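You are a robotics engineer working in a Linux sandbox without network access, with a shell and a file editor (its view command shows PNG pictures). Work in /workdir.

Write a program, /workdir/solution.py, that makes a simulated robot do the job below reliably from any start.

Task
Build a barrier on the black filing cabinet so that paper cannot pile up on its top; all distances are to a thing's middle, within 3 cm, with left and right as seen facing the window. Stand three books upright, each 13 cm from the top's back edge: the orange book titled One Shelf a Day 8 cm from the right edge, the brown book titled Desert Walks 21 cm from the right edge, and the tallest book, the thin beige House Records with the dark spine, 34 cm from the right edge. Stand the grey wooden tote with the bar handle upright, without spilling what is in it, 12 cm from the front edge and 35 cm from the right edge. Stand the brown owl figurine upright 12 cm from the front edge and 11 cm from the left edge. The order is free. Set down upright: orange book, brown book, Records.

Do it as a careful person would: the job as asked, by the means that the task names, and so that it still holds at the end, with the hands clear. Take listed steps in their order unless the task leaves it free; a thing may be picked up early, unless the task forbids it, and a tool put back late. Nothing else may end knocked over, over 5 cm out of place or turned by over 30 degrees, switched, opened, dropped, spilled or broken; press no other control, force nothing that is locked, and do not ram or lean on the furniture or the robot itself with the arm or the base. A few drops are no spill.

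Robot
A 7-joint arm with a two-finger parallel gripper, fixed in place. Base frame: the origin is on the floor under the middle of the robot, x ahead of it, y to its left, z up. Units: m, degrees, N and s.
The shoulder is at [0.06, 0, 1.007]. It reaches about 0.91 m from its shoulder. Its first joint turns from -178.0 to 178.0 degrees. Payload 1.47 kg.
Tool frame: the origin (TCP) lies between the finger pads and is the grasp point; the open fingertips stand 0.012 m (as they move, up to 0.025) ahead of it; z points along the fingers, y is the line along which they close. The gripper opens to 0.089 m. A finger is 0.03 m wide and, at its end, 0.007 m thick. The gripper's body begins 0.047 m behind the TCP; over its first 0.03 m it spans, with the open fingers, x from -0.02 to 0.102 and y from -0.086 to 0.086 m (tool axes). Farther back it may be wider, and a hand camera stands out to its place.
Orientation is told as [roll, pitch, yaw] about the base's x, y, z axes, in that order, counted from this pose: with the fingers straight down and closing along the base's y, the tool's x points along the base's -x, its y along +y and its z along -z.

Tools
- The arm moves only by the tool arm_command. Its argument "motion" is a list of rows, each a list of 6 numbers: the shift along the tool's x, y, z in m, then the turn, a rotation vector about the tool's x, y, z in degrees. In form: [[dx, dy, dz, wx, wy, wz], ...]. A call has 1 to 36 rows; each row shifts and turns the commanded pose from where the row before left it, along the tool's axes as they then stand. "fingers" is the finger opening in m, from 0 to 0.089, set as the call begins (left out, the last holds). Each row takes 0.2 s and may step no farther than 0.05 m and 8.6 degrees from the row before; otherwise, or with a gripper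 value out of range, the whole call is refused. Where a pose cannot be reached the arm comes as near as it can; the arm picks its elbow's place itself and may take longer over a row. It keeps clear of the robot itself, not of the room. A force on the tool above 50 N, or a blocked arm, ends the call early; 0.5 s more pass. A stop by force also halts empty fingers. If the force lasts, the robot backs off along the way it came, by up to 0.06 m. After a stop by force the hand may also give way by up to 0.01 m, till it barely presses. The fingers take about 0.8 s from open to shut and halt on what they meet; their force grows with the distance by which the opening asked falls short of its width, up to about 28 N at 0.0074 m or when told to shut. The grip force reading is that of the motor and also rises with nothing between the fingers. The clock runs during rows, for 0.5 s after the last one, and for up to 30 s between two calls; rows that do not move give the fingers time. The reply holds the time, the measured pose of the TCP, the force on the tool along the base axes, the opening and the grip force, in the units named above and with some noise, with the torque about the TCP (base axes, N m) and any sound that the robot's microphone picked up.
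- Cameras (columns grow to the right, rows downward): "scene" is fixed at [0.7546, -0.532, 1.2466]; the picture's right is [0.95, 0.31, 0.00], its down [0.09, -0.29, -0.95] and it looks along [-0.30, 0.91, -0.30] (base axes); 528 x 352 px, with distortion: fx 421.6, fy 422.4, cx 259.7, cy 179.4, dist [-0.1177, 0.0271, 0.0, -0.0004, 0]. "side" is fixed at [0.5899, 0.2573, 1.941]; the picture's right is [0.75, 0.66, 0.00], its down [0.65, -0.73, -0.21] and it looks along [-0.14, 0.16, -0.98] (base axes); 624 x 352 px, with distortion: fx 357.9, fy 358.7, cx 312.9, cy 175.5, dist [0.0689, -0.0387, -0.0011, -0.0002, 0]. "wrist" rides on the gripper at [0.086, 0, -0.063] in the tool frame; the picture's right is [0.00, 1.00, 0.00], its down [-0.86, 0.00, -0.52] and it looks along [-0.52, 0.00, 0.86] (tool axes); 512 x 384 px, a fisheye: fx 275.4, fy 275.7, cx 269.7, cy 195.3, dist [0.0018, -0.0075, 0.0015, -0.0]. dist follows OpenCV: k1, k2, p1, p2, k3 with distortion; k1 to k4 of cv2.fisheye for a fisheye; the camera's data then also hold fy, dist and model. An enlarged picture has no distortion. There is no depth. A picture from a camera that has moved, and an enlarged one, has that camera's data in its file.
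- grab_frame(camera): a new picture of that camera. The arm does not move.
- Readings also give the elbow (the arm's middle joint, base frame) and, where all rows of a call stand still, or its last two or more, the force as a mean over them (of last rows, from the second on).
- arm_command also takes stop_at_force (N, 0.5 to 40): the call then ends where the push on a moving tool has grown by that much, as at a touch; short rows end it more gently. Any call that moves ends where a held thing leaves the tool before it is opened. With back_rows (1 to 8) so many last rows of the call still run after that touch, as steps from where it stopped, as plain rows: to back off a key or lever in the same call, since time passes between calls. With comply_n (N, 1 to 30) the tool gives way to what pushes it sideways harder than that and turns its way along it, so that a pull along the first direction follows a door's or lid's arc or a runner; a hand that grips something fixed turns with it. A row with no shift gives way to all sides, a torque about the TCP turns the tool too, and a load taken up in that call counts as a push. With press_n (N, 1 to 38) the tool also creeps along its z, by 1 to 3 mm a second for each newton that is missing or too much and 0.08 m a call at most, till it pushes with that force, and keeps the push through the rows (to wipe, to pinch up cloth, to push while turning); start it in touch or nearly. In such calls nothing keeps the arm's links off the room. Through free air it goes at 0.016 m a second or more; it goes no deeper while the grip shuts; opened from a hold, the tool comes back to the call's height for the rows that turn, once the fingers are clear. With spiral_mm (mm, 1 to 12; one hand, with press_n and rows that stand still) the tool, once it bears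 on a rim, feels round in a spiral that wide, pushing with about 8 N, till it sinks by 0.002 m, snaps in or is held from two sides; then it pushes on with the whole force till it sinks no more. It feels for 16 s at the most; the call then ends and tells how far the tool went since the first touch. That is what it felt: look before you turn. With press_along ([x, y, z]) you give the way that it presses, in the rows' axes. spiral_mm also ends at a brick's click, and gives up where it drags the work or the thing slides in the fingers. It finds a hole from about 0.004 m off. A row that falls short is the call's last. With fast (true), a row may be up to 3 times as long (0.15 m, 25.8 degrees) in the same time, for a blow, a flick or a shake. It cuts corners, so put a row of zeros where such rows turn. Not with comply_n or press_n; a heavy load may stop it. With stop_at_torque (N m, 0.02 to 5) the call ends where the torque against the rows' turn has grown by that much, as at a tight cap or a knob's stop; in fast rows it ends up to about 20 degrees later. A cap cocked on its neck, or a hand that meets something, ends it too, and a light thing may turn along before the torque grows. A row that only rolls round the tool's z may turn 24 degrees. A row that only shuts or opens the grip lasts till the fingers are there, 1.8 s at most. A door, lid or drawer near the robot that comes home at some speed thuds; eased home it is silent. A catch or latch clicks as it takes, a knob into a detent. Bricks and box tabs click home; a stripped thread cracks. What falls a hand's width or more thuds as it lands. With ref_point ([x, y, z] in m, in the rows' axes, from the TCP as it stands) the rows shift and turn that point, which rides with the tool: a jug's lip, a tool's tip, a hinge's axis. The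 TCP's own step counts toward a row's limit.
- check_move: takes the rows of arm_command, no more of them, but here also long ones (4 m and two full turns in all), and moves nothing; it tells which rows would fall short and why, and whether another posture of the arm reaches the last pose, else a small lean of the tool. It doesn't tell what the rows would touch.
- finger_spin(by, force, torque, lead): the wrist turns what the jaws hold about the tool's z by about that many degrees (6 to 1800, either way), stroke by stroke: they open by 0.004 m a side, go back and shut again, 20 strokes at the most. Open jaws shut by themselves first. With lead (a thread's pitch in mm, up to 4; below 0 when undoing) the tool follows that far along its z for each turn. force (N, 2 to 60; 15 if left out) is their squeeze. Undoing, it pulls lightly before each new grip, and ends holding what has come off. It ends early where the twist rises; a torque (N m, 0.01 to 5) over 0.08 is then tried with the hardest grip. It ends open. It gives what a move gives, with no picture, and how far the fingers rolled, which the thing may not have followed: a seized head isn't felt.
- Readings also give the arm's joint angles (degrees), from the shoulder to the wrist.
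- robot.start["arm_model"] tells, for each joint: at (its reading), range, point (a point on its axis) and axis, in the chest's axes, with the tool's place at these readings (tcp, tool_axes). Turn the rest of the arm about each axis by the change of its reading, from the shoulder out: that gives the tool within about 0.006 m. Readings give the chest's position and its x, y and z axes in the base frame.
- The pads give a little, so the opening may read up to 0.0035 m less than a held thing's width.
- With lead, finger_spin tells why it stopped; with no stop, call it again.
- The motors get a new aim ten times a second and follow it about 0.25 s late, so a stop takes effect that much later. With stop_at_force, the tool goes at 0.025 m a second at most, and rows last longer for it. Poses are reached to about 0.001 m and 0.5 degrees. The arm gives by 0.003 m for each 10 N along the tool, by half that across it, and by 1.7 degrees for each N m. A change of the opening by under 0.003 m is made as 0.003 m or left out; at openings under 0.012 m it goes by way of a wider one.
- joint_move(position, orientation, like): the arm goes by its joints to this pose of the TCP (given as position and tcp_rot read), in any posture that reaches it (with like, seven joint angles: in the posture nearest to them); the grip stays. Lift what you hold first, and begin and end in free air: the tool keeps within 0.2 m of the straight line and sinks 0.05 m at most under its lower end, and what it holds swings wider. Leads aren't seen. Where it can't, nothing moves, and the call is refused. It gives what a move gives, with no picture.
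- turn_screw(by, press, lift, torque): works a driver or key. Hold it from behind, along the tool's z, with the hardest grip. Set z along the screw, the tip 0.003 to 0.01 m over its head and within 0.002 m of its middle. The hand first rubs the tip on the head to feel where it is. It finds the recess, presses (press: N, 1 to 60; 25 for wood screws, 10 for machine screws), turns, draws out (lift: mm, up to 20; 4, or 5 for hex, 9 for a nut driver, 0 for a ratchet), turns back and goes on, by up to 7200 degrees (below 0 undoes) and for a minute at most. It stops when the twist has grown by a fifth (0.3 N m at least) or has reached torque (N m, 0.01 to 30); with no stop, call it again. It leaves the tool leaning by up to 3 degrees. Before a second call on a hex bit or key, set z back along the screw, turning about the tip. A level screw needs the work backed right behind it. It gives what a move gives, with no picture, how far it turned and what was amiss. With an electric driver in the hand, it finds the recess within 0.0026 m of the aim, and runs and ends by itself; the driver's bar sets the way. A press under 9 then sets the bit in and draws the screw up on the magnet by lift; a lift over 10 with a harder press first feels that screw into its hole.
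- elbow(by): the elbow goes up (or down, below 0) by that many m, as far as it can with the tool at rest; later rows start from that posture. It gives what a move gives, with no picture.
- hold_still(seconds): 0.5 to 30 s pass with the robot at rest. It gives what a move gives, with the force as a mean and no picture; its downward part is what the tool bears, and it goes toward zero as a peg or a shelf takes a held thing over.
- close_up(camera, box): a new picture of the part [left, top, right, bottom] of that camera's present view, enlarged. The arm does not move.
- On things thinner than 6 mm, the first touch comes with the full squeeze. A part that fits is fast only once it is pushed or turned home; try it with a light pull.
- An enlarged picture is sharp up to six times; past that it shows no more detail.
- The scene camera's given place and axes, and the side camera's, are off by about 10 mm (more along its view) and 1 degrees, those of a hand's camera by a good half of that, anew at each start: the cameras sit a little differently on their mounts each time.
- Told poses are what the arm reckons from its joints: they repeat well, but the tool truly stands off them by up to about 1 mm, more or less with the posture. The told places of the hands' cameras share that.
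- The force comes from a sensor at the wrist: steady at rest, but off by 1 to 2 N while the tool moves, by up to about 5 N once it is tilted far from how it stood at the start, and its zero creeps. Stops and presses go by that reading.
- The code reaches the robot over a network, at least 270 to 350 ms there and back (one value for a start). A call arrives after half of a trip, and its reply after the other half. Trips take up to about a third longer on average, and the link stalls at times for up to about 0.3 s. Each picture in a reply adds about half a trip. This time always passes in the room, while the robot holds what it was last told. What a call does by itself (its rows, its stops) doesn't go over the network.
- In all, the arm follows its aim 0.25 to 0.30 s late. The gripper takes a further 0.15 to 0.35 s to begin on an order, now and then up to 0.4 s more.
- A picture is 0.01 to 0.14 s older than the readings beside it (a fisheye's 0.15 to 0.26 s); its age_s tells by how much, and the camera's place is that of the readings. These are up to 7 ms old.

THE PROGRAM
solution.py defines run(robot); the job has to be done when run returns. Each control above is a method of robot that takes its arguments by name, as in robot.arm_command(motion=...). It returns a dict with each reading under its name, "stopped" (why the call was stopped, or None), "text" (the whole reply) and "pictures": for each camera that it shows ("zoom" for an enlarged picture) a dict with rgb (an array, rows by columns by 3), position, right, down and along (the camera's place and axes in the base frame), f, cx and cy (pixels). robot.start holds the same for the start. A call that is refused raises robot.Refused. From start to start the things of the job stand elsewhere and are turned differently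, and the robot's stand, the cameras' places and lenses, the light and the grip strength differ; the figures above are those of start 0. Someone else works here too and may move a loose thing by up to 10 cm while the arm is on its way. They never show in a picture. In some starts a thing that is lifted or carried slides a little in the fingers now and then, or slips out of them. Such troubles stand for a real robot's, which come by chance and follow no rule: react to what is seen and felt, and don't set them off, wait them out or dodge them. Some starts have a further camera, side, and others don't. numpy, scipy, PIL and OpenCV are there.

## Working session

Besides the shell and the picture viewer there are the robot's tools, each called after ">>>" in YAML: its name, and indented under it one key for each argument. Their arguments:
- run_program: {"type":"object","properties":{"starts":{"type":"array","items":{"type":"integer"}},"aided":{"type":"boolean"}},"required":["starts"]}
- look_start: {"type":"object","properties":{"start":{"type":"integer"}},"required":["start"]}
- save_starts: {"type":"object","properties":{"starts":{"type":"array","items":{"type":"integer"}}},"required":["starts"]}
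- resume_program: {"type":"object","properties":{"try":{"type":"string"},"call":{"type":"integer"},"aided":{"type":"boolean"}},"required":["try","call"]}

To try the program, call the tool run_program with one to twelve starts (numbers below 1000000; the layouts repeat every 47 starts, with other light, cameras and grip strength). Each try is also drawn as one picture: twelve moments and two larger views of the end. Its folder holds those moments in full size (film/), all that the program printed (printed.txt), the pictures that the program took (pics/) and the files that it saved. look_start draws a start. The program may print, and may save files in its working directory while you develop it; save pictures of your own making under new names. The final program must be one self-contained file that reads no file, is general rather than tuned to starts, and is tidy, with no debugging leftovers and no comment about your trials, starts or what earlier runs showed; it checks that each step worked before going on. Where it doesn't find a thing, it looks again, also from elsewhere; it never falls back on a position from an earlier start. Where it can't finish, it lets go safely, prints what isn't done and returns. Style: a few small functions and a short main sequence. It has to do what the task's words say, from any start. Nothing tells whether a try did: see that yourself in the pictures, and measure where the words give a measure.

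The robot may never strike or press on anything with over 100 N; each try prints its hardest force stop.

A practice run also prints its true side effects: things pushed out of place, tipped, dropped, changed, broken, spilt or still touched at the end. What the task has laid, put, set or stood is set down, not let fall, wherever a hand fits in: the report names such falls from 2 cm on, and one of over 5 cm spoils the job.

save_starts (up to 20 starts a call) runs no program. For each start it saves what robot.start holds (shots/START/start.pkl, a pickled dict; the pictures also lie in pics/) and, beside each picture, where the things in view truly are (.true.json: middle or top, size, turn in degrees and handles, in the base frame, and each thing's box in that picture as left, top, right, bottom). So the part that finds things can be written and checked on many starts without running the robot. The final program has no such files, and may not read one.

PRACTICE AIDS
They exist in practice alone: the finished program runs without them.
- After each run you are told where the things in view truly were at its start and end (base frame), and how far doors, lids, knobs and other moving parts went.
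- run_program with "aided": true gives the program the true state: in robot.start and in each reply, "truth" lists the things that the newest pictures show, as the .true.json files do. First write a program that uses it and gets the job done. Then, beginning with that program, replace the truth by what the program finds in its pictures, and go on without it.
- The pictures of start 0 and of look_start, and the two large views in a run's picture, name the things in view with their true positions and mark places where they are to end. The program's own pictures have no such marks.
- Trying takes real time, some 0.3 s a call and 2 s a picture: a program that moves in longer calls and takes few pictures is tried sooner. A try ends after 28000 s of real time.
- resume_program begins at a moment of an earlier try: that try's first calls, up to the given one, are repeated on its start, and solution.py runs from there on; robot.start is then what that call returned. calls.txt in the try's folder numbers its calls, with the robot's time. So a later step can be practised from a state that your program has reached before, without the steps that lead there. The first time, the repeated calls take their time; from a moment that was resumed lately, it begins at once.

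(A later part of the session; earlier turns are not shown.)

View /workdir/runs/026_start1424/film.png

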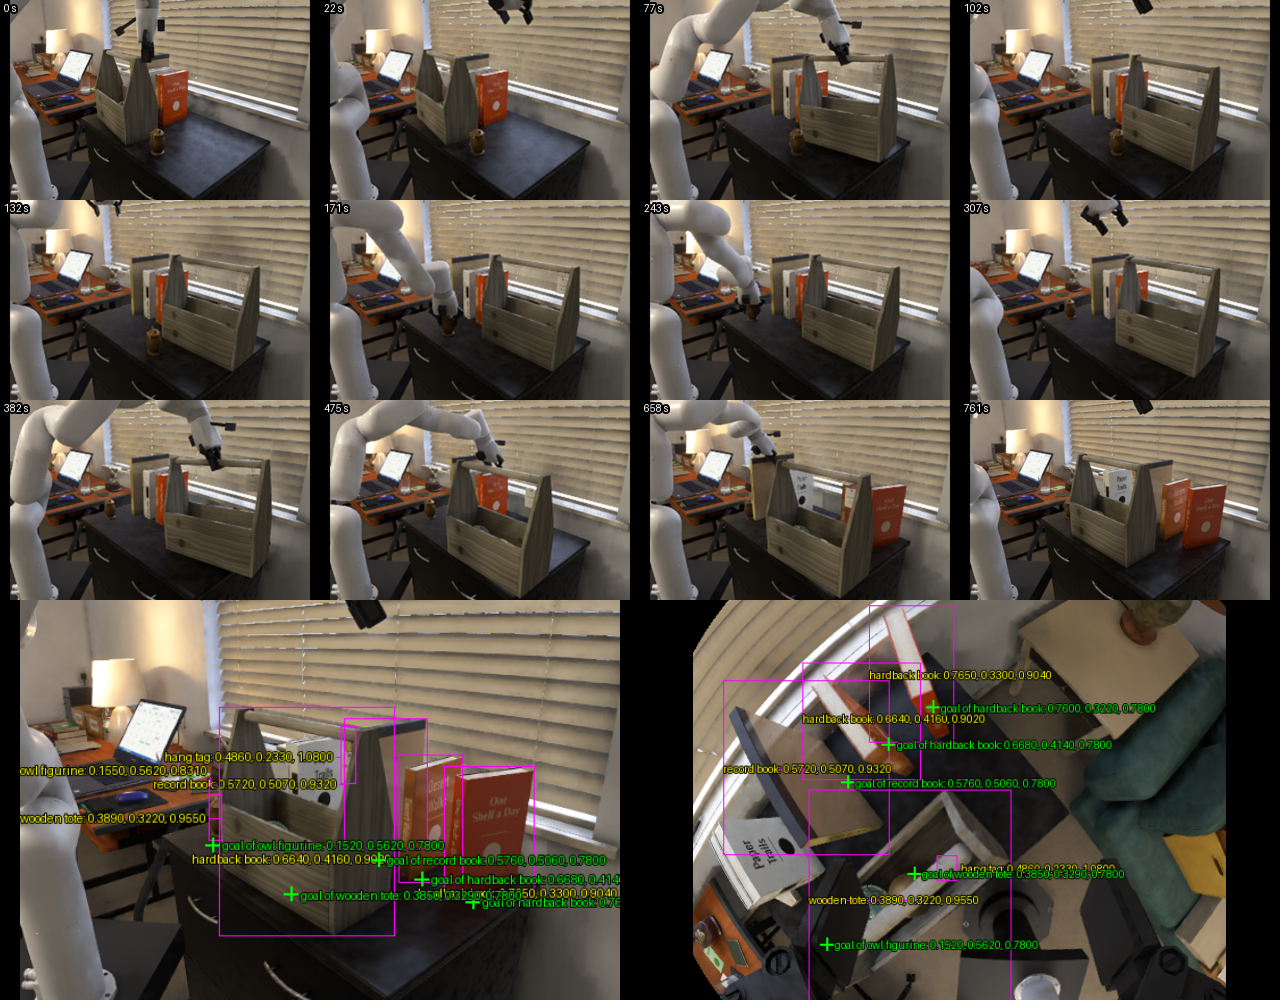

